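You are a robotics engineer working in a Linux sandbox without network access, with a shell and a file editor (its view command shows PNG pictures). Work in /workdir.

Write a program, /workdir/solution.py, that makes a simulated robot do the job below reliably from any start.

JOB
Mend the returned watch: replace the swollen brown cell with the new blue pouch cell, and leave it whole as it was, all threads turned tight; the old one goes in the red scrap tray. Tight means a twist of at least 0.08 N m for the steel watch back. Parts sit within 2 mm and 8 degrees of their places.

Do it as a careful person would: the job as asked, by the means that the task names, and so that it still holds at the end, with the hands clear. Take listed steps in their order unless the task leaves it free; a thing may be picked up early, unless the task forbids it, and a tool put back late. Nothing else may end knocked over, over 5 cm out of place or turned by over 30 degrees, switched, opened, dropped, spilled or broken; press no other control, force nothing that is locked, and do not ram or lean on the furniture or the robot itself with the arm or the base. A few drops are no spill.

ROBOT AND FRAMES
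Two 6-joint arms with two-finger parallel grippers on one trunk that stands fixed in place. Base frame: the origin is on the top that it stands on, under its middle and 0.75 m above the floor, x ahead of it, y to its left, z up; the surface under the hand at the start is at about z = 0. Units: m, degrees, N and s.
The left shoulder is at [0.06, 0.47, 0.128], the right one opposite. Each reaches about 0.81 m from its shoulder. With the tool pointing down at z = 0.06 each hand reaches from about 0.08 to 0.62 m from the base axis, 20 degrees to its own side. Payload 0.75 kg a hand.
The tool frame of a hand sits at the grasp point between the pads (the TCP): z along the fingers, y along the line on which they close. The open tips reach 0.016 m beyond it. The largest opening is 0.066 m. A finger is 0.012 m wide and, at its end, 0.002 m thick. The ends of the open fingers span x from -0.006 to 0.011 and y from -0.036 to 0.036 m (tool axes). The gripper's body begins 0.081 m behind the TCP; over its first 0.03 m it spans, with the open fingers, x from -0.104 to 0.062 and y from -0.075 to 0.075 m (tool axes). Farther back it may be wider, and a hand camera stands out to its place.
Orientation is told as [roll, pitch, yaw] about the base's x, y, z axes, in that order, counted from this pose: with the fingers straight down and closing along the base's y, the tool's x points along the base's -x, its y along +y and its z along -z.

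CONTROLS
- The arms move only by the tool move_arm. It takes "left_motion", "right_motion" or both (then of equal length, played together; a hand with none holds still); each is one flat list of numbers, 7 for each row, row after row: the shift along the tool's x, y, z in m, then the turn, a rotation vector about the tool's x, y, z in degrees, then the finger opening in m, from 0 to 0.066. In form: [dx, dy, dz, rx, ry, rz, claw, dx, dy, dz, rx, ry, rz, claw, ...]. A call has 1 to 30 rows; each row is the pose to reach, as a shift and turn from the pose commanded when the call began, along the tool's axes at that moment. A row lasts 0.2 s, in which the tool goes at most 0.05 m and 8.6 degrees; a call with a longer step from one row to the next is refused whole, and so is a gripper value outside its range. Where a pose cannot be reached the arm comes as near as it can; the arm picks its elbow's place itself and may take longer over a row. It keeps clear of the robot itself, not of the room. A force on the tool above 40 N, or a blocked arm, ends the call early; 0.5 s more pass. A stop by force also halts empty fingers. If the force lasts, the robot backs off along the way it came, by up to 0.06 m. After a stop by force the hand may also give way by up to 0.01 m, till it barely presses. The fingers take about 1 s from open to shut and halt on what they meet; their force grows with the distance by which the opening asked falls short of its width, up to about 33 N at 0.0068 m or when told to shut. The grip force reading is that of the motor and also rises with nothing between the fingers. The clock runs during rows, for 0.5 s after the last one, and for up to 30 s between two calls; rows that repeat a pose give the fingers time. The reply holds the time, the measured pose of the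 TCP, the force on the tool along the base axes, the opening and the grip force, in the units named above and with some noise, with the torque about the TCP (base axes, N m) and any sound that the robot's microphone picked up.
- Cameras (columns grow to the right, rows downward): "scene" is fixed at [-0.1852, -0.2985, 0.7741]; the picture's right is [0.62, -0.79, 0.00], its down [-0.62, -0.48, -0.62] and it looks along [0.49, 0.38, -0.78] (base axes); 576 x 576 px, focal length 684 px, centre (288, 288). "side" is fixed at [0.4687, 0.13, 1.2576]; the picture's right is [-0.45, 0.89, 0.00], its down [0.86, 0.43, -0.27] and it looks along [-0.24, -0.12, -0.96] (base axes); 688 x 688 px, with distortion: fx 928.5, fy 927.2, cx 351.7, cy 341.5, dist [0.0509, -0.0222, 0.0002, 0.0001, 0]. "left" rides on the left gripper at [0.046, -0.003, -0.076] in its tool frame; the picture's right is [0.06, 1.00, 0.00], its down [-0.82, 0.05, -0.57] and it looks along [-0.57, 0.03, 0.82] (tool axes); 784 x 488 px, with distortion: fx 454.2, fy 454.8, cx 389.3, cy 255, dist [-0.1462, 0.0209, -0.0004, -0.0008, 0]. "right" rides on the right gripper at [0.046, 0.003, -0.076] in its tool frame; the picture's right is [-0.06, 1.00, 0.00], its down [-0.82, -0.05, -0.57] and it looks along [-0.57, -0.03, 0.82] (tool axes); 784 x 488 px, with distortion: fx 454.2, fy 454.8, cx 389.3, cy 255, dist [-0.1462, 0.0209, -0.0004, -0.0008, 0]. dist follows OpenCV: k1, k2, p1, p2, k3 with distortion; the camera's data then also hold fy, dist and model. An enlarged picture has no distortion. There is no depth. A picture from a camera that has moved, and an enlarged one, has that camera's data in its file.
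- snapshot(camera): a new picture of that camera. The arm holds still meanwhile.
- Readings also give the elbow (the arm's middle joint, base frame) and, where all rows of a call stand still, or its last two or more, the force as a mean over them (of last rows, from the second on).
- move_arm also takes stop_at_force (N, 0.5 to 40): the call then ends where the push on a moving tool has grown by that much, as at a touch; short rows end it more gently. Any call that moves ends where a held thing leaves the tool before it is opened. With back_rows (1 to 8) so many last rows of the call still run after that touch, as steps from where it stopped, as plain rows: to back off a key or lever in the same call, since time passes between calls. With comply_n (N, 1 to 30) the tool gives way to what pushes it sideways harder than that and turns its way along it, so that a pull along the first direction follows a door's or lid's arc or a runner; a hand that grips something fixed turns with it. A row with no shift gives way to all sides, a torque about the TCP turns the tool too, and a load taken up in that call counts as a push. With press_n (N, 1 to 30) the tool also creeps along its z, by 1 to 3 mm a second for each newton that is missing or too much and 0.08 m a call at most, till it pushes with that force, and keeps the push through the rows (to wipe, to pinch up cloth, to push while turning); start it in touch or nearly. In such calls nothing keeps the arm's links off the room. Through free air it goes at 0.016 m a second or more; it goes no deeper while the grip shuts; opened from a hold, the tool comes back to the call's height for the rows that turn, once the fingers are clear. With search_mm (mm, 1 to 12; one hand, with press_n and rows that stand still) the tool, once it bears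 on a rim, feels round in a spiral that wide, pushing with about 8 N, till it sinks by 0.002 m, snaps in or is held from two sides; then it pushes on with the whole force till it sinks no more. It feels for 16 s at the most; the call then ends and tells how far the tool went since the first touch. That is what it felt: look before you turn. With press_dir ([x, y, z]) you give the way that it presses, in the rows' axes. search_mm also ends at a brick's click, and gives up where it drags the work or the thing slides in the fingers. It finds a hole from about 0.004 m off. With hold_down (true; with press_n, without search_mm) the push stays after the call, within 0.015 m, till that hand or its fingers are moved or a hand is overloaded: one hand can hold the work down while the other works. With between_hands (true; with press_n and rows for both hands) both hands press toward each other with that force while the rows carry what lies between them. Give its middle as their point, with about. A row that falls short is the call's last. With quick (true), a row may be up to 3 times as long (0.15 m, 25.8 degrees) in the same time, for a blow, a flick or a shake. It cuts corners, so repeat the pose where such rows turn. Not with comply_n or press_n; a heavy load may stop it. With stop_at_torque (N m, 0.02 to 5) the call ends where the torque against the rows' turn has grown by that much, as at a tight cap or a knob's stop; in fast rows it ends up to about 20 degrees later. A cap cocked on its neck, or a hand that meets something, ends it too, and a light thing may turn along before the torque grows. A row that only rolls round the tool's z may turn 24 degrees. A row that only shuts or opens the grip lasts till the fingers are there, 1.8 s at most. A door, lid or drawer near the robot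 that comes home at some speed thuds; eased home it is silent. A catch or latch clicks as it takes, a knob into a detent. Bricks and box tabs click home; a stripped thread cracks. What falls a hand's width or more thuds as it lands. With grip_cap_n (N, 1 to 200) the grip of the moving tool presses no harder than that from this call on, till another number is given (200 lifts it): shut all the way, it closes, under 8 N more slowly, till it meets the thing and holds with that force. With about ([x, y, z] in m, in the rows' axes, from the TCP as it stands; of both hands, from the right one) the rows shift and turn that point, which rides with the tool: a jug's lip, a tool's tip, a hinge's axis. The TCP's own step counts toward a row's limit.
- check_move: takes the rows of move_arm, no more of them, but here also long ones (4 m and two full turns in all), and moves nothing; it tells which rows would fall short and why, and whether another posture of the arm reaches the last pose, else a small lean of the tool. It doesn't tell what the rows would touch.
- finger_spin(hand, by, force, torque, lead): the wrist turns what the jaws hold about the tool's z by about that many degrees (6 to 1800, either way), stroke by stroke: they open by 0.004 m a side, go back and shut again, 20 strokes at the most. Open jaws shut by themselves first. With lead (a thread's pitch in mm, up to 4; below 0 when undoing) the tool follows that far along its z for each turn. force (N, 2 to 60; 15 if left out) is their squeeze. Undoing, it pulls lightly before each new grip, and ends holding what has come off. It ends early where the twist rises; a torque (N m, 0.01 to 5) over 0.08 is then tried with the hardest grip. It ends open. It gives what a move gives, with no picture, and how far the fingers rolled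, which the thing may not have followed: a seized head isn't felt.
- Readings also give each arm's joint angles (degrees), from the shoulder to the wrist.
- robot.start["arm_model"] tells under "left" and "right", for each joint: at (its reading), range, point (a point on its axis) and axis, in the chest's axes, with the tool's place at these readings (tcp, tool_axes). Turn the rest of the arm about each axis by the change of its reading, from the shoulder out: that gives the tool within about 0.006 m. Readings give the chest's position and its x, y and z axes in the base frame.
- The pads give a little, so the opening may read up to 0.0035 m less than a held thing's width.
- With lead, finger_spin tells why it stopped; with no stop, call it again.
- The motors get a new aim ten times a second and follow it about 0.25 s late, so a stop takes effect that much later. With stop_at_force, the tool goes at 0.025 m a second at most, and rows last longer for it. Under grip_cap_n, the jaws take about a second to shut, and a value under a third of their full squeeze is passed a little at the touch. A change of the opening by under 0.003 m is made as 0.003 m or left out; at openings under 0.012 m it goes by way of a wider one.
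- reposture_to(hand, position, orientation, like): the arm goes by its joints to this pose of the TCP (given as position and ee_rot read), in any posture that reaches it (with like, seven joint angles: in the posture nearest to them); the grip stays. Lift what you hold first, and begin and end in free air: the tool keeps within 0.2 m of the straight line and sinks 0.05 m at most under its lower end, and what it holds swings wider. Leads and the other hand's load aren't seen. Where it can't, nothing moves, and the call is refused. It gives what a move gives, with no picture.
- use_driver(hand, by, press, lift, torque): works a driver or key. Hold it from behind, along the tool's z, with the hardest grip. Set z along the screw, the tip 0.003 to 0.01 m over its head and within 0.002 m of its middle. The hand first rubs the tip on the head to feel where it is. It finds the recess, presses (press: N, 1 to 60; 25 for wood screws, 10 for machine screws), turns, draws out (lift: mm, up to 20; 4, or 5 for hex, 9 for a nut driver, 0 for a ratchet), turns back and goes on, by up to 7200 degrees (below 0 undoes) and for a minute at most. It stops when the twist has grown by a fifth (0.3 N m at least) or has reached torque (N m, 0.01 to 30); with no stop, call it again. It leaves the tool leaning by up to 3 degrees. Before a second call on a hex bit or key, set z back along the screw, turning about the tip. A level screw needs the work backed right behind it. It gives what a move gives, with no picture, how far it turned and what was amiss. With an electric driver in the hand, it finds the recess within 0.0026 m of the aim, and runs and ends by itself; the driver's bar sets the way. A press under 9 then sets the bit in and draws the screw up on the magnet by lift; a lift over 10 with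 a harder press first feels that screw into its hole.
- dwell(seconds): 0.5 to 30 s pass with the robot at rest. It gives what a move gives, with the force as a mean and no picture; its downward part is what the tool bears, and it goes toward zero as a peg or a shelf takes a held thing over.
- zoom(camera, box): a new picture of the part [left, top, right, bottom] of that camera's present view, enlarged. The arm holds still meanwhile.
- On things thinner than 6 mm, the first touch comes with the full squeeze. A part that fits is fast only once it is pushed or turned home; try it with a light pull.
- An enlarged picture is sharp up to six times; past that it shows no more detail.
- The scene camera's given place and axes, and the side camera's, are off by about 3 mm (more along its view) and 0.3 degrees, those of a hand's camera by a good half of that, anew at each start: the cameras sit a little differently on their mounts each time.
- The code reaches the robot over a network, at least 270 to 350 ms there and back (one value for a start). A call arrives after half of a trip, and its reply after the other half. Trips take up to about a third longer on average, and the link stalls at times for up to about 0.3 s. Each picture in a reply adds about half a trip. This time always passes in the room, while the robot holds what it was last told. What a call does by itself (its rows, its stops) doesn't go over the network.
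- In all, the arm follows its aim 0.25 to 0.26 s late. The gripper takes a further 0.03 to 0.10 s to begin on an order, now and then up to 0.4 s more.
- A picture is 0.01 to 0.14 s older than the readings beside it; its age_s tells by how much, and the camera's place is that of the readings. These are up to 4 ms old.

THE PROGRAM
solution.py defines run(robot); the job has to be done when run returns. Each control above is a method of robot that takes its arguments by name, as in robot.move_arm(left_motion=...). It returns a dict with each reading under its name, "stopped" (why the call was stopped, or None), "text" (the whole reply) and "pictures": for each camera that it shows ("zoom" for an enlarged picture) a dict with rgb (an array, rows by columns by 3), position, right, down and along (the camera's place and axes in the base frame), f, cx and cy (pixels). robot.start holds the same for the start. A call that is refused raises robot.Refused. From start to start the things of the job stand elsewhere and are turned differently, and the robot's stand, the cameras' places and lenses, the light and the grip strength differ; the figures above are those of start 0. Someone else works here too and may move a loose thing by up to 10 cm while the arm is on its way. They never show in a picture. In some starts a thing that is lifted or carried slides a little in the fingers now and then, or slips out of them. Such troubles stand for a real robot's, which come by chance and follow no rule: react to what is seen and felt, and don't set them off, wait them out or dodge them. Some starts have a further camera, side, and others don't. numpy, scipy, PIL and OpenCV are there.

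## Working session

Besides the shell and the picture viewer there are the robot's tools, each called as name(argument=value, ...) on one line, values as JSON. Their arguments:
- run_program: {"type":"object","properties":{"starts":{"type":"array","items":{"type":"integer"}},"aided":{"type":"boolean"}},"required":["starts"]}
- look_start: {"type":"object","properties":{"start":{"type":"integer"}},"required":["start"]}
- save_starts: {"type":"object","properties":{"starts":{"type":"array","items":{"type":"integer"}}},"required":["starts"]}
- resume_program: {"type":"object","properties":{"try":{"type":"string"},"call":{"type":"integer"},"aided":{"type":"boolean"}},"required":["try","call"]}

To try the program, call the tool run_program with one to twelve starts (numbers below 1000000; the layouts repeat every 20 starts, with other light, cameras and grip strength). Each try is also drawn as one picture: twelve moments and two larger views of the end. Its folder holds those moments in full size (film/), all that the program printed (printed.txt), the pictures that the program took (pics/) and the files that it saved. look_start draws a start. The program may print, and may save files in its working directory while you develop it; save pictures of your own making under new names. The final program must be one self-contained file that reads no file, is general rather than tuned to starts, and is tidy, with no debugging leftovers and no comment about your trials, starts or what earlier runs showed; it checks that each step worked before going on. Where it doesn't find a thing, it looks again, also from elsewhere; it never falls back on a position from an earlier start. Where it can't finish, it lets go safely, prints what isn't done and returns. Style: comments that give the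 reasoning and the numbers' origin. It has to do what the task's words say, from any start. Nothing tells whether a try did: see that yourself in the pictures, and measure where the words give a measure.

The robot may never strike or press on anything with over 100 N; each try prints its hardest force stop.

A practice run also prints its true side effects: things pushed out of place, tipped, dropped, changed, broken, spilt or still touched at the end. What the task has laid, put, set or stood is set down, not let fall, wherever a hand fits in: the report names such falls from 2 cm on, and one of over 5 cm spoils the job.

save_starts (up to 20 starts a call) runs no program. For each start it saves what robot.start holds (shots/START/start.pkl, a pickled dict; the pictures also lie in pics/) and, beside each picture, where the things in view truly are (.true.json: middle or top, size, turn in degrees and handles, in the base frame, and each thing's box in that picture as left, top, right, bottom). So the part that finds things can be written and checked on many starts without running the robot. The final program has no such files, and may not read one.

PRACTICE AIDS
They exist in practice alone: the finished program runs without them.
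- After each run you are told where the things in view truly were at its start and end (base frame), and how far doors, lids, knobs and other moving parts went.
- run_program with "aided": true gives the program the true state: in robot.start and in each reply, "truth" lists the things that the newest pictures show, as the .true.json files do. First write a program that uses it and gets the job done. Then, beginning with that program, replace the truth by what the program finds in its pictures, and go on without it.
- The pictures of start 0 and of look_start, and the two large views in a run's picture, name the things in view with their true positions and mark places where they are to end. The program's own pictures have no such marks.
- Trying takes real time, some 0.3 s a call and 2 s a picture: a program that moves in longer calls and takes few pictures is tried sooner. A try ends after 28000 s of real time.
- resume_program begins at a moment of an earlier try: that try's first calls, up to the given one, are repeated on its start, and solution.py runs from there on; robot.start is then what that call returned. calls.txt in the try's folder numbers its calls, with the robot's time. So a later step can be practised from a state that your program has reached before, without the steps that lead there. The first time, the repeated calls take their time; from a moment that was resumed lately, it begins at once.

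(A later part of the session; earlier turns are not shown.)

```bash
cd /workdir && sed -n 1,420p solution.py
```

```text
"""Replace the cell of a watch that lies face down in a bolted holder.

The watch is a stack: board, cell, clip, coil, screw back.  It is taken apart onto the
parts rest, the old cell goes to the tray, and it is built up again round the new cell.

The arms' readings are off by millimetres and degrees, the seats leave half a millimetre.
So every grasp and every landing is steered by the hand's camera: edge models of the part
and of what it stands on are fitted to one picture, which gives their relative pose free
of the arm's errors, and only the last few millimetres are left to the readings.

Units are mm, degrees and N; a pose is a 4 x 4 matrix.
"""
import functools
import itertools

import cv2
import numpy as np
from scipy.ndimage import gaussian_filter1d, maximum_filter
from scipy.spatial.transform import Rotation


class Trouble(Exception):
    """A step went wrong; it can be tried again."""


class Stuck(Exception):
    """The job cannot go on."""


# ---------------------------------------------------------------- poses

def pose(xyz=(0, 0, 0), turn=(0, 0, 0)):
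    T = np.eye(4)
    T[:3, :3] = Rotation.from_rotvec(turn, degrees=True).as_matrix()
    T[:3, 3] = xyz
    return T


def flat(x=0.0, y=0.0, z=0.0, yaw=0.0):
    return pose((x, y, z), (0, 0, yaw))


def above(T, lift):
    return flat(z=lift) @ T


def apply(T, points):
    return np.asarray(points, float) @ T[:3, :3].T + T[:3, 3]


def turn_of(T):
    return Rotation.from_matrix(T[:3, :3]).as_rotvec(degrees=True)


def yaw_of(T):
    return np.degrees(np.arctan2(T[1, 0], T[0, 0]))


def tilt_of(T):
    return np.degrees(np.arccos(np.clip(T[2, 2], -1, 1)))


def wrapped(angle, period=360):
    return (angle + period / 2) % period - period / 2


def gap(A, B):
    """The shift and the turn that lead from A to B, along the outer axes."""
    return np.r_[B[:3, 3] - A[:3, 3], turn_of(B @ inv(A))]


def between(A, B, share):
    step = share * gap(A, B)
    T = pose(turn=step[3:]) @ A
    T[:3, 3] = A[:3, 3] + step[:3]
    return T


def levelling(T):
    """The smallest turn that stands T's z axis upright."""
    axis = np.cross(T[:3, 2], (0, 0, 1))
    return pose(turn=tilt_of(T) * axis / (norm(axis) + 1e-12))


inv, norm = np.linalg.inv, np.linalg.norm
DOWN = pose(turn=(0, 180, 0))  # the tool's axes with the fingers straight down


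# ---------------------------------------------------------------- fitting edge models

# An edge is sought in brightness, in a colour ratio, which shadows hardly change, or in a
# mix of both, which sets a white thing off from the tan bench and its faces from each other.
LIGHT, WARM, RED, SCARLET, PALE = range(5)
# A side wall has its top's colour, so the outline seen is the far top edge and the near foot.
ALWAYS, FAR, NEAR = 0, -1, 1


class View:
    """A picture with its lens.  Points are given in the camera's own frame."""

    def __init__(self, rgb, focal, centre, dist=(0, 0, 0, 0)):
        self.rgb, self.focal, self.centre, self.dist = rgb, np.array(focal), np.array(centre), dist
        self.size = np.array(rgb.shape[1::-1])
        self.hidden = self.fingers = np.zeros(rgb.shape[:2], np.uint8)  # pixels not to be used
        self.pose = np.eye(4)
        r, g, b = cv2.split(cv2.GaussianBlur(rgb.astype(np.float32), (0, 0), 0.7))
        total = r + g + b + 30  # the 30 keeps the ratios quiet where it is black
        warm, red = 4 * (r - b) / total, 4 * (r - g) / total
        scarlet = np.minimum(red, 1.1)  # above 1.1 all reds count alike
        self.planes = total / 3, warm, red, scarlet, np.log(total) - 1.5 * warm

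    @classmethod
    def of(cls, picture):
        # The robot counts pixels from their corner, OpenCV from their middle.
        view = cls(picture['rgb'], (picture['f'], picture.get('fy', picture['f'])),
                   (picture['cx'] - 0.5, picture['cy'] - 0.5), picture.get('dist', (0, 0, 0, 0)))
        axes = np.c_[picture['right'], picture['down'], picture['along']]
        view.pose = pose(1e3 * np.array(picture['position']),
                         Rotation.from_matrix(axes).as_rotvec(degrees=True))
        return view

    def pixels(self, points):
        xy = points[..., :2] / np.maximum(points[..., 2:], 5.0)
        x, y = xy[..., 0], xy[..., 1]
        k1, k2, p1, p2 = self.dist[:4]
        r2 = np.minimum(x * x + y * y, 3.0)  # far outside the picture the polynomial runs wild
        gain = 1 + k1 * r2 + k2 * r2 * r2
        bent = np.stack([x * gain + 2 * p1 * x * y + p2 * (r2 + 2 * x * x),
                         y * gain + 2 * p2 * x * y + p1 * (r2 + 2 * y * y)], -1)
        return bent * self.focal + self.centre

    def cover(self, solids):
        """Per pixel, the number (from 1) of the last convex solid on it, with a 2 px rim."""
        mask = np.zeros_like(self.hidden)
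        for number, corners in enumerate(solids, 1):
            uv = np.clip(self.pixels(corners), -2e4, 2e4).round().astype(np.int32)
            cv2.fillConvexPoly(mask, cv2.convexHull(uv), number)
        return cv2.dilate(mask, np.ones((5, 5), np.uint8))

    def overhead(self, X, height, half, step):
        """The picture as the same camera would take it looking straight down on X's top, so
        that a shift along that top is a plain shift of pixels.  Its pose is in X's frame."""
        ticks = step * np.arange(-half, half + 1)
        x, y = np.meshgrid(ticks, -ticks)
        uv = self.pixels(apply(X, np.dstack([x, y, np.full_like(x, height)]))).astype(np.float32)
        blur = 0.35 * step * self.focal[0] / X[2, 3]
        rgb = cv2.remap(cv2.GaussianBlur(self.rgb, (0, 0), blur), uv, None, cv2.INTER_LINEAR)
        eye = inv(X)[:3, 3]
        view = View(rgb, [(eye[2] - height) / step] * 2, half + eye[:2] * (1, -1) / step)
        view.pose = pose(eye, (180, 0, 0))
        view.hidden = cv2.dilate(cv2.remap(self.hidden, uv, None, cv2.INTER_NEAREST, borderValue=1),
                                 np.ones((5, 5), np.uint8))
        return view


def oval(a, b=None, x=0.0, y=0.0):
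    """Points round an ellipse, and their outward normals."""
    b = b or a
    count = int(np.clip(5 * a, 20, 110))
    angles = 2 * np.pi * (np.arange(count) + 0.5) / count
    ring = np.c_[np.cos(angles), np.sin(angles)]
    normals = ring * (b, a)
    return ring * (a, b) + (x, y), normals / norm(normals, axis=1, keepdims=True)


def sides(length, width, x=0.0, y=0.0, corner=0.7):
    """The four sides of an oblong, its two ends first, each as points and normals."""
    found = []
    for across, along, axis in ((length, width, 0), (width, length, 1)):
        run = np.linspace(-1, 1, int(np.clip(along / 0.9, 4, 28))) * (along / 2 - corner)
        for normal in np.eye(2)[axis], -np.eye(2)[axis]:
            points = (x, y) + normal * across / 2 + np.outer(run, normal[::-1])
            found.append((points, np.tile(normal, (len(run), 1))))
    return found


class Model:
    """Edge points of a thing, and convex solids that hide the edges added before them."""

    EDGE = np.dtype([('point', float, 3), ('normal', float, 3), ('along', float, 3), ('face', float, 3),
                     ('plane', int), ('sign', int), ('layer', int), ('number', int)])

    def __init__(self):
        self.edges, self.solids = np.zeros(0, self.EDGE), []

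    def add(self, points, normals, along, face, plane, sign):
        """face: the edge is seen only from that side, or with 0 from all.
        sign: 1 if the plane's value is higher inside, -1 if lower, 0 if either may be."""
        new = np.zeros(len(points), self.EDGE)
        values = points, normals, along, face, plane, sign, len(self.solids), len(self.edges)
        for name, value in zip(self.EDGE.names, values):
            new[name] = value
        self.edges = np.concatenate([self.edges, new])
        return self

    def line(self, a, b, count, normal, face, plane, sign):
        run = np.subtract(b, a)
        points = a + np.linspace(0.08, 0.92, count)[:, None] * run
        return self.add(points, normal, run / norm(run), face, plane, sign)

    def edge(self, outlines, z, plane, sign, side=ALWAYS, face=0):
        for points, normals in outlines:
            normals = np.c_[normals, np.zeros(len(points))]
            self.add(np.c_[points, np.full(len(points), z)], normals,
                     np.cross((0, 0, 1), normals), side * normals + face, plane, sign)
        return self

    def solid(self, outlines, foot, top):
        rim = np.vstack([points + 0.3 * normals for points, normals in outlines])
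        self.solids.append(np.vstack([np.c_[rim, np.full(len(rim), z)] for z in (foot, top)]))
        return self

    def block(self, outlines, foot, top, plane, sign):
        self.solid(outlines, foot, top).edge(outlines, top, plane, sign, FAR)
        return self.edge(outlines, foot, plane, sign, NEAR)

    def under(self, solids):
        """The same thing with these solids standing on it."""
        model = Model()
        model.edges, model.solids = self.edges, self.solids + solids
        return model

    @property
    def radius(self):
        return norm(self.edges['point'][:, :2], axis=1).max()

    def seen(self, view, X, hidden=True):
        """The edge points in sight at the pose X, their pixels and their normals there."""
        edges = self.edges
        facing = ((inv(X)[:3, 3] - edges['point']) * edges['face']).sum(1)
        uv = view.pixels(apply(X, edges['point']))
        keep = (facing >= 0) & (uv > 4).all(1) & (uv < view.size - 5).all(1)
        edges, uv = edges[keep], uv[keep]
        column, row = uv.round().astype(int).T
        keep = view.cover([apply(X, s) for s in self.solids])[row, column] <= edges['layer']
        if hidden:
            keep &= view.hidden[row, column] == 0
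        edges, uv = edges[keep], uv[keep]
        along, outward = (view.pixels(apply(X, edges['point'] + 0.1 * edges[name])) - uv
                          for name in ('along', 'normal'))
        normals = along[:, ::-1] * (1, -1) / (norm(along, axis=1, keepdims=True) + 1e-9)
        return edges, uv, normals * np.sign((outward * normals).sum(1, keepdims=True))


def nearest_edges(view, edges, uv, normals, reach):
    """How far along each normal the picture has the edge (px), and the trust in it (0 to 1)."""
    steps = np.arange(-reach - 3, reach + 3.01, 0.5)
    slope = np.zeros((len(edges), len(steps)))
    for plane in np.unique(edges['plane']):
        mine = edges['plane'] == plane
        across = normals[mine, None]
        lines = [uv[mine, None] + steps[:, None] * across + aside * across[..., ::-1] * (1, -1)
                 for aside in (-1.5, 0, 1.5)]
        profile = np.mean([cv2.remap(view.planes[plane], line.astype(np.float32), None,
                                     cv2.INTER_LINEAR, borderMode=cv2.BORDER_REPLICATE)
                           for line in lines], axis=0)
        slope[mine] = -2 * gaussian_filter1d(profile, 1.6, order=1, mode='nearest')
        if plane == LIGHT:  # as a share of what is there, so that the light doesn't count
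            slope[mine] /= gaussian_filter1d(profile, 12, mode='nearest') + 10
    sign = edges['sign'][:, None]
    slope = np.where(sign == 0, np.abs(slope), np.maximum(sign * slope, 0))
    peaks = (slope == maximum_filter(slope, (1, 3))) & (np.abs(steps) <= reach + 0.5)
    merit = peaks * np.sqrt(slope) * np.exp(-0.5 * (steps / reach) ** 2)
    rows, best = np.arange(len(edges)), np.clip(merit.argmax(1), 1, len(steps) - 2)
    a, b, c = (slope[rows, best + k] for k in (-1, 0, 1))
    summit = 0.25 * np.clip((a - c) / np.minimum(a - 2 * b + c, -1e-9), -1, 1)
    # The cameras' grain makes slopes of up to 0.015 a pixel; 0.055 is a sure edge.
    return steps[best] + summit, (merit[rows, best] > 0) * np.clip((b - 0.015) / 0.04, 0, 1)


class Fit:
    """A pose in the camera's frame, with how many of the edge points in sight were found
    (count), their share, and the share on the edge that was found worst (weakest)."""

    def __init__(self, X, numbers=(), found=()):
        self.X, self.count = X, int(np.sum(found))
        self.share = self.count / max(len(found), 1)
        groups = [found[numbers == n] for n in np.unique(numbers)]
        self.weakest = min((g.mean() for g in groups if len(g) >= 8), default=0.0)
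        self.merit = self.count * self.share
        self.sound = self.share > 0.68 and self.count > 30 and self.weakest > 0.25


def refine(view, model, X, doubt, reach=12.0):
    """Robust least squares from the pose X, which is trusted to `doubt` (3 mm, 3 degrees)."""
    prior, stiffness = X, np.array(doubt, float) ** -2
    nudges = [pose(d[:3], d[3:]) for d in 0.01 * np.eye(6)]
    for reach in np.geomspace(max(reach, 3.0), 2.5, 5):
        edges, uv, normals = model.seen(view, X)
        if len(edges) < 8:
            return Fit(X)
        shift, trust = nearest_edges(view, edges, uv, normals, reach)
        goals = uv + shift[:, None] * normals

        def misses(Y):
            return ((goals - view.pixels(apply(Y, edges['point']))) * normals).sum(1)

        for scale in reach / 2, reach / 4, reach / 6 + 0.2:
            miss = misses(X)
            J = np.stack([(miss - misses(X @ nudge)) / 0.01 for nudge in nudges], 1)
            # Neighbouring points share their errors, so each counts as good to 2 px only.
            weight = trust / (1 + (miss / scale) ** 2) ** 2 / 4
            drift = gap(np.eye(4), inv(prior) @ X)
            step = np.linalg.solve(J.T @ (J * weight[:, None]) + np.diag(stiffness),
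                                   J.T @ (weight * miss) - stiffness * drift)
            X = X @ pose(step[:3], step[3:])
    near = max(1.5, 0.45 * view.focal[0] / X[2, 3])  # px; blur shifts colour edges by 0.3 mm
    return Fit(X, edges['number'], (np.abs(misses(X)) < near) & (trust > 0.3))


def sweep(view, model, X, reach, turns, step):
    """Slide the model over X's plane within `reach` of it, turned by each of the turns, and
    score how well the picture's slopes line up with its edges.  Yields the best (score, pose)."""
    span = int(np.ceil(reach / step))
    half = span + int(1.3 * model.radius / step) + 8
    top = view.overhead(X, model.edges['point'][:, 2].mean(), half, step)

    @functools.cache
    def slopes(plane):
        values = np.log(top.planes[plane]) if plane == LIGHT else top.planes[plane]
        slope = np.dstack([cv2.Sobel(values, cv2.CV_32F, *order) for order in ((1, 0), (0, 1))]) / 8
        slope *= (top.hidden == 0)[..., None] / (norm(slope, axis=2, keepdims=True) + 0.04)
        return np.pad(slope, ((span, span), (span, span), (0, 0)))

    @functools.cache
    def answer(plane, sign, way):
        fall = slopes(plane) @ -np.float32([np.cos(way), np.sin(way)])
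        return np.maximum(sign * fall, 0) ** 2 if sign else 0.7 * fall ** 2

    for turn in turns:
        edges, uv, normals = model.seen(top, inv(top.pose) @ turn, hidden=False)
        ways = np.round(np.arctan2(normals[:, 1], normals[:, 0]) * 4) / 4  # 14 degrees apart
        some = list(zip(edges['plane'].tolist(), edges['sign'].tolist(), ways.tolist(),
                        uv.round().astype(int).tolist()))[::len(edges) // 160 + 1]
        total = np.zeros((2 * span + 1,) * 2, np.float32)
        for plane, sign, way, (u, v) in some:
            total += answer(plane, sign, way)[v:v + 2 * span + 1, u:u + 2 * span + 1]
        peaks = np.argwhere((total == cv2.dilate(total, np.ones((9, 9)))) & (total > 0.7 * total.max()))
        for v, u in peaks[np.argsort(-total[tuple(peaks.T)])[:8]]:
            yield total[v, u] / len(some), X @ flat((u - span) * step, (span - v) * step) @ turn


def locate(view, model, guesses, reach, turns, doubt, tries=8):
    """Fits of the model within `reach` of any of the guessed poses, the best first."""
    guesses = [X for X in guesses if X[2, 3] > 40 and inv(X)[2, 3] > 40]  # before the lens, face up
    if not guesses:
        return [Fit(np.eye(4))]
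    scale = view.focal[0] / np.mean([X[2, 3] for X in guesses])
    grain = np.clip(scale * model.radius / 35, 1.2, 6)  # px a step: 70 steps across the thing
    scored = [hit for X in guesses for hit in sweep(view, model, X, reach, turns, grain / scale)]
    starts = []
    for _, X in sorted(scored, key=lambda hit: -hit[0]):
        steps = (gap(X, Y) for Y in starts)
        if all(norm(s[:3]) > 3 * grain / scale or norm(s[3:]) > 20 for s in steps):
            starts.append(X)
        if len(starts) == tries:
            break
    fits = [refine(view, model, X, doubt, 2.5 * grain) for X in starts]
    return sorted(fits, key=lambda fit: -fit.merit) or [Fit(guesses[0])]


# ---------------------------------------------------------------- the things' shapes
# Each in its own frame: z up from its foot, x along its length.  The sizes were measured
# in close-ups from several sides; an edge's height is where the picture shows it, which on
# a rounded edge is a little short of the top or foot.  A model has only the edges that
# give the pose most exactly; a stray part, whose pose is unknown, needs some more.

def holder_model(shut):
    """The bolted holder with the case in it, its two tabs along x."""
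    model = Model()
    for x in 49, -49:
        tab = sides(25.95, 23.86, x)
        model.solid(tab, 0, 3).edge(tab, 2.5, WARM, -1, FAR).edge(tab, 2.2, WARM, -1, NEAR)
    model.block([oval(41.85)], 0.3, 7.15, WARM, -1).solid([oval(33)], 7, 14)
    for x, y in itertools.product((21.5, -21.5), (18.05, -18.05)):  # the pins that hold the case
        model.block([oval(2.84, x=x, y=y)], 14.1, 18.4, LIGHT, 1)
    if shut:  # the back, with its black window
        return model.solid([oval(23)], 19, 32).edge([oval(13.43)], 32.6, LIGHT, -1)
    model.solid([oval(23.5)], 14, 19).edge([oval(20.76)], 19.73, WARM, 1, NEAR)  # orange gasket
    model.solid([oval(19)], 20, 21).edge([oval(17.96)], 21.43, RED, 1)  # the red board
    for x, y in itertools.product((11.5, -11.5), (9.5, -9.5)):  # the cell's corner guides
        model.solid(sides(5, 5, x, y), 21, 23.3)
    return model


def rest_model():
    """A blue plate with six white ribs."""
    model = Model().block(sides(170, 90), 1.1, 3.5, WARM, -1)
    for x, y in itertools.product((-56, 0, 56), (-22, 22)):
        model.block(sides(36.1, 12.2, x, y), 4.6, 12, WARM, 1)
    return model


def tray_model():
    """The straight stretches of the red tray's rim."""
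    return Model().block(sides(139.2, 109.2, corner=16), 18.2, 22.2, SCARLET, 1)


def back_model():
    return Model().solid([oval(23)], 0, 12.5).edge([oval(13.43)], 13.3, LIGHT, -1)


def stray_back_model():
    """One circle alone fits two tilts; the rim of the top tells them apart."""
    return back_model().edge([oval(21.3)], 13.3, PALE, 0)


def coil_model():
    """A winding of round copper wire on a black disc."""
    model = Model().block([oval(13.12)], 0.8, 2.2, LIGHT, -1)
    return model.block([oval(12.12)], 2.6, 2.8, WARM, 1)


def clip_model():
    """A white bridge with a peg for the coil."""
    bridge = sides(30.68, 12.12)
    model = Model().solid(bridge, 0, 6.4).edge(bridge, 6.42, LIGHT, 0, FAR)
    return model.edge(bridge, 6.0, LIGHT, 0, NEAR).edge([oval(2.19)], 9.07, LIGHT, 0)
```

```bash
cd /workdir && sed -n 420,835p solution.py
```

```text
def stray_clip_model():
    """The clip from any side: the edges of its faces, each seen when its face is."""
    half = [(15.34, 0, 6.42), (15.34, 0, 0), (12.3, 0, 0), (12.3, 0, 5.1)]
    profile, side = np.vstack([half, np.multiply(half[::-1], (-1, 1, 1))]), np.array([0, 6.06, 0])
    model = Model()
    for a, b in zip(profile, np.roll(profile, -1, axis=0)):
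        face = np.cross(b - a, side)
        inner = a[0] == b[0] and abs(a[0]) < 15  # the bridge mostly hides the legs' inner faces
        for s in side, -side:
            for seen_from in [s] if inner else [s, face]:
                model.line(a + s, b + s, int(norm(b - a)), s, seen_from, PALE, 0)
        for corner in a, b:
            if not inner and corner[2] != 5.1:  # nor do the corners under it show
                model.line(corner - side, corner + side, 12, 2 * corner - a - b, face, PALE, 0)
    return model.edge([oval(2.19)], 9.07, PALE, 0, face=(0, 0, 1))


def cell_model(new):
    """A white top with yellow ends, and on it a blue label or a brown stain."""
    model = Model().solid(sides(24, 20), 0, 5)
    if new:
        return model.edge(sides(17.6, 16)[:2] + sides(14.24, 16.7), 5, WARM, -1)
    return model.edge(sides(17.28, 18)[:2], 5, WARM, -1).edge([oval(8.3, 9.4)], 5, WARM, 1)


def stray_cell_model(new):
    """The outer ends tell its length from its width."""
    ends = sides(23.6, 20, corner=3)[:2]
    return cell_model(new).edge(ends, 4.2, PALE, 0, FAR).edge(ends, 0.8, PALE, 0, NEAR)


TIP = np.array([3.0, 0.0, 16.1])  # the middle of the fingers' ends, in the tool's frame


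def fingers_model():
    """The outlines that a hand's camera sees of its own open fingers: from where to where in
    the tool's frame, and which way is outward.  As for all models, z is turned up."""
    model = Model()
    for s in 1, -1:
        for a, b, outward in (((7.3, 32.9, 16.1), (-1.7, 32.9, 16.2), (0, -1, 1)),
                              ((-1.7, 32.9, 16.2), (-12.55, 35.9, -14), (-1, -1, 0)),
                              ((8.17, 35.1, 16), (14.16, 48.14, -14), (1, 0, 1))):
            a, b, outward = apply(DOWN, [a, b, outward]) * (1, s, 1)
            model.line(a, b, 18, outward, 0, LIGHT, -1)
    return model


def finger_solids(opening):
    """What hides the camera's view at this opening: each finger and its slide."""
    finger = [(8.5, 0, 16.3), (-2, 0, 16.3), (8.5, 2.4, 16.3), (20, 27, -40), (-29, 7, -60),
              (-29, 60, -60), (15, 60, -55)]
    slide = [(27, 4, -45), (27, 40, -45), (-20, 40, -60), (-20, 4, -60), (36, 3, -65), (36, 40, -65)]
    return [(np.array(corners) + (0, opening / 2, 0)) * (1, s, 1)
            for corners in (finger, slide) for s in (1, -1)]


# ---------------------------------------------------------------- moving an arm

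JOINTS = [0, 1, 3, 4, 5, 6]  # the third of the seven readings belongs to no joint
OPEN = 66.0
CRUISE = 44.0  # fingertips' height on the way: a load clears the open watch (31) and rides low
FINE = np.array([0.3, 0.3, 0.5, 1.0, 1.0, 0.7])  # within what the seats allow
ROUGH = np.array([0.8, 0.8, 1.0, 1.5, 1.5, 2.0])


class Link:
    """The robot and its newest readings."""

    def __init__(self, robot):
        self.robot, self.readings, self.heard = robot, robot.start, []

    def call(self, control, **arguments):
        try:
            reply = getattr(self.robot, control)(**arguments)
        except self.robot.Refused as why:
            raise Trouble(f'{control} was refused: {why}') from why
        if 'clock' in reply:
            self.readings = reply
        self.heard += [line for line in reply['text'].splitlines() if line.startswith('heard')]
        return reply

    def picture(self, camera, box=None):
        reply = (self.call('snapshot', camera=camera) if box is None
                 else self.call('zoom', camera=camera, box=[int(side) for side in box]))
        return View.of(reply['pictures'][camera if box is None else 'zoom'])


class Chain:
    """An arm's kinematics, from the model that the robot gives."""

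    def __init__(self, model, chest):
        self.zero = np.array(model['at'])[JOINTS]
        self.limits = np.array(model['range'])[JOINTS]
        self.points = 1e3 * (np.array(model['point'])[JOINTS] + chest)
        axes = np.array(model['axis'])[JOINTS]
        self.axes = axes / norm(axes, axis=1, keepdims=True)
        self.tool = pose(1e3 * (np.array(model['tcp']) + chest),
                         Rotation.from_matrix(np.transpose(model['tool_axes'])).as_rotvec(degrees=True))

    def forward(self, q):
        """The tool's pose at the joint angles q, and its Jacobian (per degree)."""
        turns = Rotation.from_rotvec(self.axes * (q - self.zero)[:, None], degrees=True).as_matrix()
        T, points, axes = np.eye(4), [], []
        for R, point, axis in zip(turns, self.points, self.axes):
            points.append(apply(T, point))
            axes.append(T[:3, :3] @ axis)
            T = T @ np.block([[R, (point - R @ point)[:, None]], [np.zeros((1, 3)), 1]])
        T = T @ self.tool
        return T, np.c_[np.radians(np.cross(axes, T[:3, 3] - np.array(points))), axes].T

    def inverse(self, T, q):
        for _ in range(40):
            now, J = self.forward(q)
            miss = gap(now, T)
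            if np.abs(miss).max() < 1e-3:
                break
            step = np.linalg.solve(J.T @ J + 1e-4 * np.eye(6), J.T @ miss)
            q = q + step * min(1, 20 / np.abs(step).max())
        return q


class Arm:
    """Brings the arm's reading to a pose in spite of soft joints and friction.

    A joint follows its command by a lead of `sag + way * band`, way being the sign of its
    motion; inside that band it sticks.  What the load and the day add to the usual figures
    is learnt by a small Kalman filter per joint, from each move in free air."""

    def __init__(self, link, side):
        self.link, self.side = link, side
        start = link.robot.start
        self.chain = Chain(start['arm_model'][side], start['chest position'])
        self.shoulder = self.chain.points[1]
        self.aim, self.claw = self.reading(), OPEN  # the robot counts rows from the last command
        self.learnt = np.zeros((6, 2))
        self.doubt = np.array([np.diag([0.3, band / 5]) ** 2 for band in self.friction(self.aim)[:, 1]])

    def friction(self, T):
        """Sag and band of each joint in degrees, as measured in slow moves to and fro.  At the
        shoulder both grow with the arm's weight, that is with its reach."""
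        reach = norm(T[:2, 3] - self.shoulder[:2])
        usual = np.c_[(0, 0.14 - 0.0031 * reach, -0.42, 0, 0, 0),
                      (0.17, 0.36 + 0.0015 * reach, 0.42, 0.12, 0.12, 0.15)]
        return usual + self.learnt

    def take_command(self):
        """The command isn't told at the start or after a stop, so give one that is known."""
        self.aim = self.slack()
        angles = Rotation.from_matrix((self.aim @ DOWN)[:3, :3]).as_euler('xyz', degrees=True)
        self.link.call('reposture_to', hand=self.side, position=(self.aim[:3, 3] / 1e3).tolist(),
                       orientation=angles.tolist(), like=list(self.value('joint angles')))

    def value(self, name):
        return self.link.readings[f'{self.side}_{name}']

    def reading(self):
        turn = Rotation.from_euler('xyz', self.value('ee_rot'), degrees=True).as_rotvec(degrees=True)
        return pose(1e3 * np.array(self.value('position')), turn) @ DOWN

    def joints(self):
        """The position is read ten times as finely as the angles, so they are taken from it."""
        return self.chain.inverse(self.reading(), np.array(self.value('joint angles'))[JOINTS])

    def send(self, aims, **options):
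        """Command the poses in turn.  Returns why the robot stopped early, if it did."""
        rows = []
        for last, aim in zip([self.aim] + aims, aims):
            step = gap(last, aim)  # a row may go 50 mm and 8.6 degrees
            count = int(max(norm(step[:3]) / 45, norm(step[3:]) / 8.2)) + 1
            rows += [between(last, aim, (k + 1) / count) for k in range(count)]
        for first in range(0, len(rows), 30):
            part = rows[first:first + 30]
            steps = [gap(np.eye(4), inv(self.aim) @ aim) for aim in part]
            motion = [float(v) for s in steps for v in (*s[:3] / 1e3, *s[3:], self.claw / 1e3)]
            reply = self.link.call('move_arm', **{f'{self.side}_motion': motion}, **options)
            stopped = reply['stopped'] or ('out of reach' if 'out of reach' in reply['text'] else None)
            self.aim = self.reading() if stopped else pose(part[-1][:3, 3], turn_of(part[-1]))
            if stopped:
                return stopped
        return None

    def play(self, path, free=True):
        """Follow a path of joint angles, one a row.  free: nothing is touched on the way."""
        here = mark = turned = self.joints()
        way, aims = np.zeros(6), []
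        for q in path:
            moving = np.abs(q - mark) > 0.03
            turned = np.where(moving & (np.sign(q - mark) != way), mark, turned)
            way, mark = np.where(moving, np.sign(q - mark), way), np.where(moving, q, mark)
            sag, band = self.friction(self.chain.forward(q)[0]).T
            if len(path) > 1 and not aims:  # take up the slack first, so that all start together
                aims.append(self.chain.forward(here + sag + way * band)[0])
            aims.append(self.chain.forward(q + sag + way * band)[0])
        self.send(aims + aims[-1:] * 2)
        if free:
            self.learn(turned, way)

    def learn(self, before, way):
        q = self.joints()
        leads = self.chain.inverse(self.aim, q) - q
        self.doubt[:, 0, 0] += 0.03 ** 2 + (0.006 * np.abs(q - before).max()) ** 2
        for j, (lead, (sag, band), doubt) in enumerate(zip(leads, self.friction(self.reading()), self.doubt)):
            slid = way[j] * (q[j] - before[j]) > 0.2 + 0.1 * band
            if slid or abs(lead - sag) > band:  # else it stuck inside its band, which tells nothing
                h = np.array([1, way[j] if slid else np.sign(lead - sag)])
                gain = doubt @ h / (h @ doubt @ h + 0.15 ** 2)
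                self.learnt[j] += gain * np.clip(lead - h @ (sag, band), -0.6, 0.6)
                doubt -= np.outer(gain, h @ doubt)

    def clear(self, T):
        """The pose, moved outward if need be.  With the hand high and near the shoulder the
        elbow swings back over the bench's edge, where a wall may stand; this keeps it to
        about 100 mm."""
        out = T[:2, 3] - self.shoulder[:2]
        least = np.interp(apply(T, TIP)[2], (CRUISE + 15, 120), (140, 260))
        return flat(*out * max(least / norm(out) - 1, 0)) @ T

    def glide(self, goal, speed, free=True):
        """A straight line, in legs of 70 mm or degrees after each of which the error is mended."""
        start = self.reading()
        whole = gap(start, goal)
        legs = int(max(norm(whole[:3]), norm(whole[3:])) / 70) + 1
        for leg in range(legs):
            now, end = self.reading(), self.clear(between(start, goal, (leg + 1) / legs))
            step, path = gap(now, end), [self.joints()]
            rows = int(max(norm(step[:3]) / (0.2 * speed), norm(step[3:]) / 6)) + 1
            for row in range(rows):
                path.append(self.chain.inverse(between(now, end, (row + 1) / rows), path[-1]))
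            self.play(path[1:], free)

    def nudge(self, goal, within, free):
        """One small correction.  Shoulder and elbow have the widest bands and so the coarsest
        steps; they are left alone where the other joints come near enough by themselves."""
        q = self.joints()
        now, J = self.chain.forward(q)
        miss, plans = gap(now, goal) / within, []
        for still, cost in ((), 0.7), ((1,), 0.2), ((2,), 0.5), ((1, 2), 0.0):
            A = J * ~np.isin(range(6), still) / within[:, None]
            step = np.linalg.lstsq(A, miss, rcond=None)[0]
            plans.append((cost + norm(miss - A @ step) ** 2, step))
        self.play([q + min(plans, key=lambda plan: plan[0])[1]], free)

    def settle(self, goal, within, tries, free):
        """Tells whether it came near enough: `within`, or after so many tries thrice that."""
        for tried in itertools.count():
            miss = gap(self.reading(), goal)
            near = (np.abs(miss) <= within * (1 if tried < tries else 3)).all()
            if near or tried == tries + 4:
                return near
            if norm(miss[:3]) > 3 or norm(miss[3:]) > 4:
                self.glide(goal, np.clip(2 * norm(miss[:3]), 15, 60), free)
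            else:
                self.nudge(goal, within, free)

    def slack(self):
        """The command under which the arm stays where it is and pushes on nothing."""
        return self.chain.forward(self.joints() + self.friction(self.reading())[:, 0])[0]


class Hand(Arm):
    """An arm with its fingers and camera.  Its pose T is the reading, with the lean and the
    height corrected by the last level thing that the camera saw."""

    def __init__(self, link, side):
        super().__init__(link, side)
        self.lens = View.of(link.robot.start['pictures'][side])
        self.mount = self.told_mount = inv(self.reading()) @ self.lens.pose
        self.knows_fingers = False
        self.lean, self.rise = np.eye(4), 0.0
        self.held = None

    def corrected(self, read):
        T = self.lean @ read
        T[:3, 3] = read[:3, 3] + (0, 0, self.rise)
        return T

    def as_read(self, T):
        read = inv(self.lean) @ T
        read[:3, 3] = T[:3, 3] - (0, 0, self.rise)
        return read

    @property
    def T(self):
        return self.corrected(self.reading())

    @property
    def opening(self):
        return 1e3 * self.value('grip_width')

    def send(self, aims, **options):
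        stopped = super().send(aims, **options)
        mishap = stopped and not ('stop_at_torque' in options and 'torque' in stopped)
        if mishap:
            self.take_command()
        part = self.held
        if part and (self.opening < part.width - 5 or 'left the tool' in (stopped or '')):
            self.held = None
            part.lose()
            raise Trouble(f'the {part.name} has left the fingers')
        if mishap:
            raise Trouble(f'the {self.side} hand was stopped: {stopped}')
        return stopped

    def grip(self, opening, force=None):
        self.send([self.slack()])
        self.claw = opening
        self.send([self.aim], **({'grip_cap_n': force} if force else {}))

    def release(self, opening):
        self.held = None
        self.grip(opening)

    def go(self, goal, within=FINE, tries=8, free=True):
        return self.settle(self.as_read(goal), within, tries, free)

    def move(self, goal, speed=100, free=True):
        self.glide(self.as_read(goal), speed, free)

    def rise_to(self, height):
        lack = height - apply(self.T, TIP)[2]
        if lack > 3:
            self.move(above(self.T, lack), 50)

    def cross(self, goal, height=CRUISE):
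        """Bring the fingertips to that height over the goal: up first, then level, then down."""
        def at(T, z):
            return above(T, z - apply(T, TIP)[2])

        level = max(height, apply(self.T, TIP)[2])
        self.rise_to(height)
        start, end = at(self.T, level), at(goal, level)
        turn = heading(end) - heading(start)
        if abs(turn) > 150:  # the short way round might cross the wrist's stop
            middle = start @ flat(yaw=-turn / 2)
            middle[:3, 3] = (start[:3, 3] + end[:3, 3]) / 2
            self.move(middle)
        if level > height + 10:
            self.move(end, 150)
        self.move(at(goal, height))

    def roll(self, by, step, **options):
        """Turn the wrist alone, anticlockwise from above, `step` degrees a row."""
        rows = int(np.ceil(abs(by) / step))
        return self.send([self.aim @ flat(yaw=-by * min(k + 1, rows) / rows) for k in range(rows + 1)],
                         **options)

    def bearing(self, T):
        return np.degrees(np.arctan2(*(T[:2, 3] - self.shoulder[:2])[::-1]))

    def strain(self, T):
        """How far the wrist is rolled at this pose.  It is endless where the elbow would be
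        nearly straight or shut, a joint near its stop, or the hand turned back toward the mast."""
        mirror = -np.sign(self.shoulder[1])  # the left arm counts its turns the other way
        own, bearing = mirror * heading(T), mirror * self.bearing(T)
        q = self.chain.inverse(T, np.array([bearing, 10, 80, 0, 90, wrapped(bearing - own)]))
        inside = (q > self.chain.limits[:, 0] + 5).all() and (q < self.chain.limits[:, 1] - 5).all()
        met = norm(gap(self.chain.forward(q)[0], T)) < 1
        return abs(q[5]) if -100 <= own <= 150 and inside and met and 48 < q[2] < 162 else np.inf

    def picture(self, centre=None, radius=0.0):
        """A picture, enlarged on a level circle round a point, with the fingers masked."""
        box = None
        if centre is not None:
            ring = np.c_[oval(radius)[0], np.zeros(len(oval(radius)[0]))] + centre
            uv, size = self.lens.pixels(apply(inv(self.T @ self.mount), ring)), self.lens.size
            low, high = np.clip(uv.min(0), 0, size), np.clip(uv.max(0), 0, size)
            span = size * np.clip(((high - low) / size).max(), 0.2, 1)
            low = np.clip((low + high - span) / 2, 0, size - span)
            box = (*low, *(low + span))
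        view = self.link.picture(self.side, box)
        view.read = view.pose @ inv(self.told_mount)
        view.pose = self.corrected(view.read) @ self.mount
        view.fingers = view.cover([apply(inv(self.mount), s) for s in finger_solids(self.opening)])
        view.hidden = view.fingers
        return view

    def find_fingers(self):
        """The camera sits some mm off its told place: see where the open fingers really are."""
        view = self.picture(apply(self.T, (0, 0, 10)), 52)
        view.hidden = 0 * view.fingers
        guesses = [inv(self.told_mount) @ DOWN @ flat(z=lift) for lift in (-3, 0, 3)]
        fit = locate(view, fingers_model(), guesses, 6, [flat()], (3, 3, 3, 0.17, 0.17, 0.17))[0]
        self.knows_fingers = fit.share > 0.7
        if self.knows_fingers:
            self.mount = DOWN @ inv(fit.X)

    def level_by(self, view, X):
        """X, in this view, stands level on the bench: correct the hand's pose by that, and
        return where it stands."""
        self.lean = levelling(view.pose @ X) @ self.lean
        self.rise -= (self.corrected(view.read) @ self.mount @ X)[2, 3]
        view.pose = self.corrected(view.read) @ self.mount
        return view.pose @ X


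def heading(T):
    """Where a downward hand faces; its camera is on the other side."""
    return yaw_of(T @ DOWN)


def overhang(pitch):
    """How far a pitched fingertip, 10 mm wide, hangs below its middle."""
    return 5 * abs(np.sin(np.radians(pitch)))


def tips_at(x, y, z, yaw, pitch=0.0):
    """The tool's pose with the fingertips at a point, pitched to point outward."""
    return flat(x, y, z, yaw) @ pose(turn=(0, -pitch, 0)) @ DOWN @ pose(-TIP)


# ---------------------------------------------------------------- the job

class Thing:
    """Something with a pose that is kept relative to what carries it: a site, a hand or,
    with None, the bench."""
```

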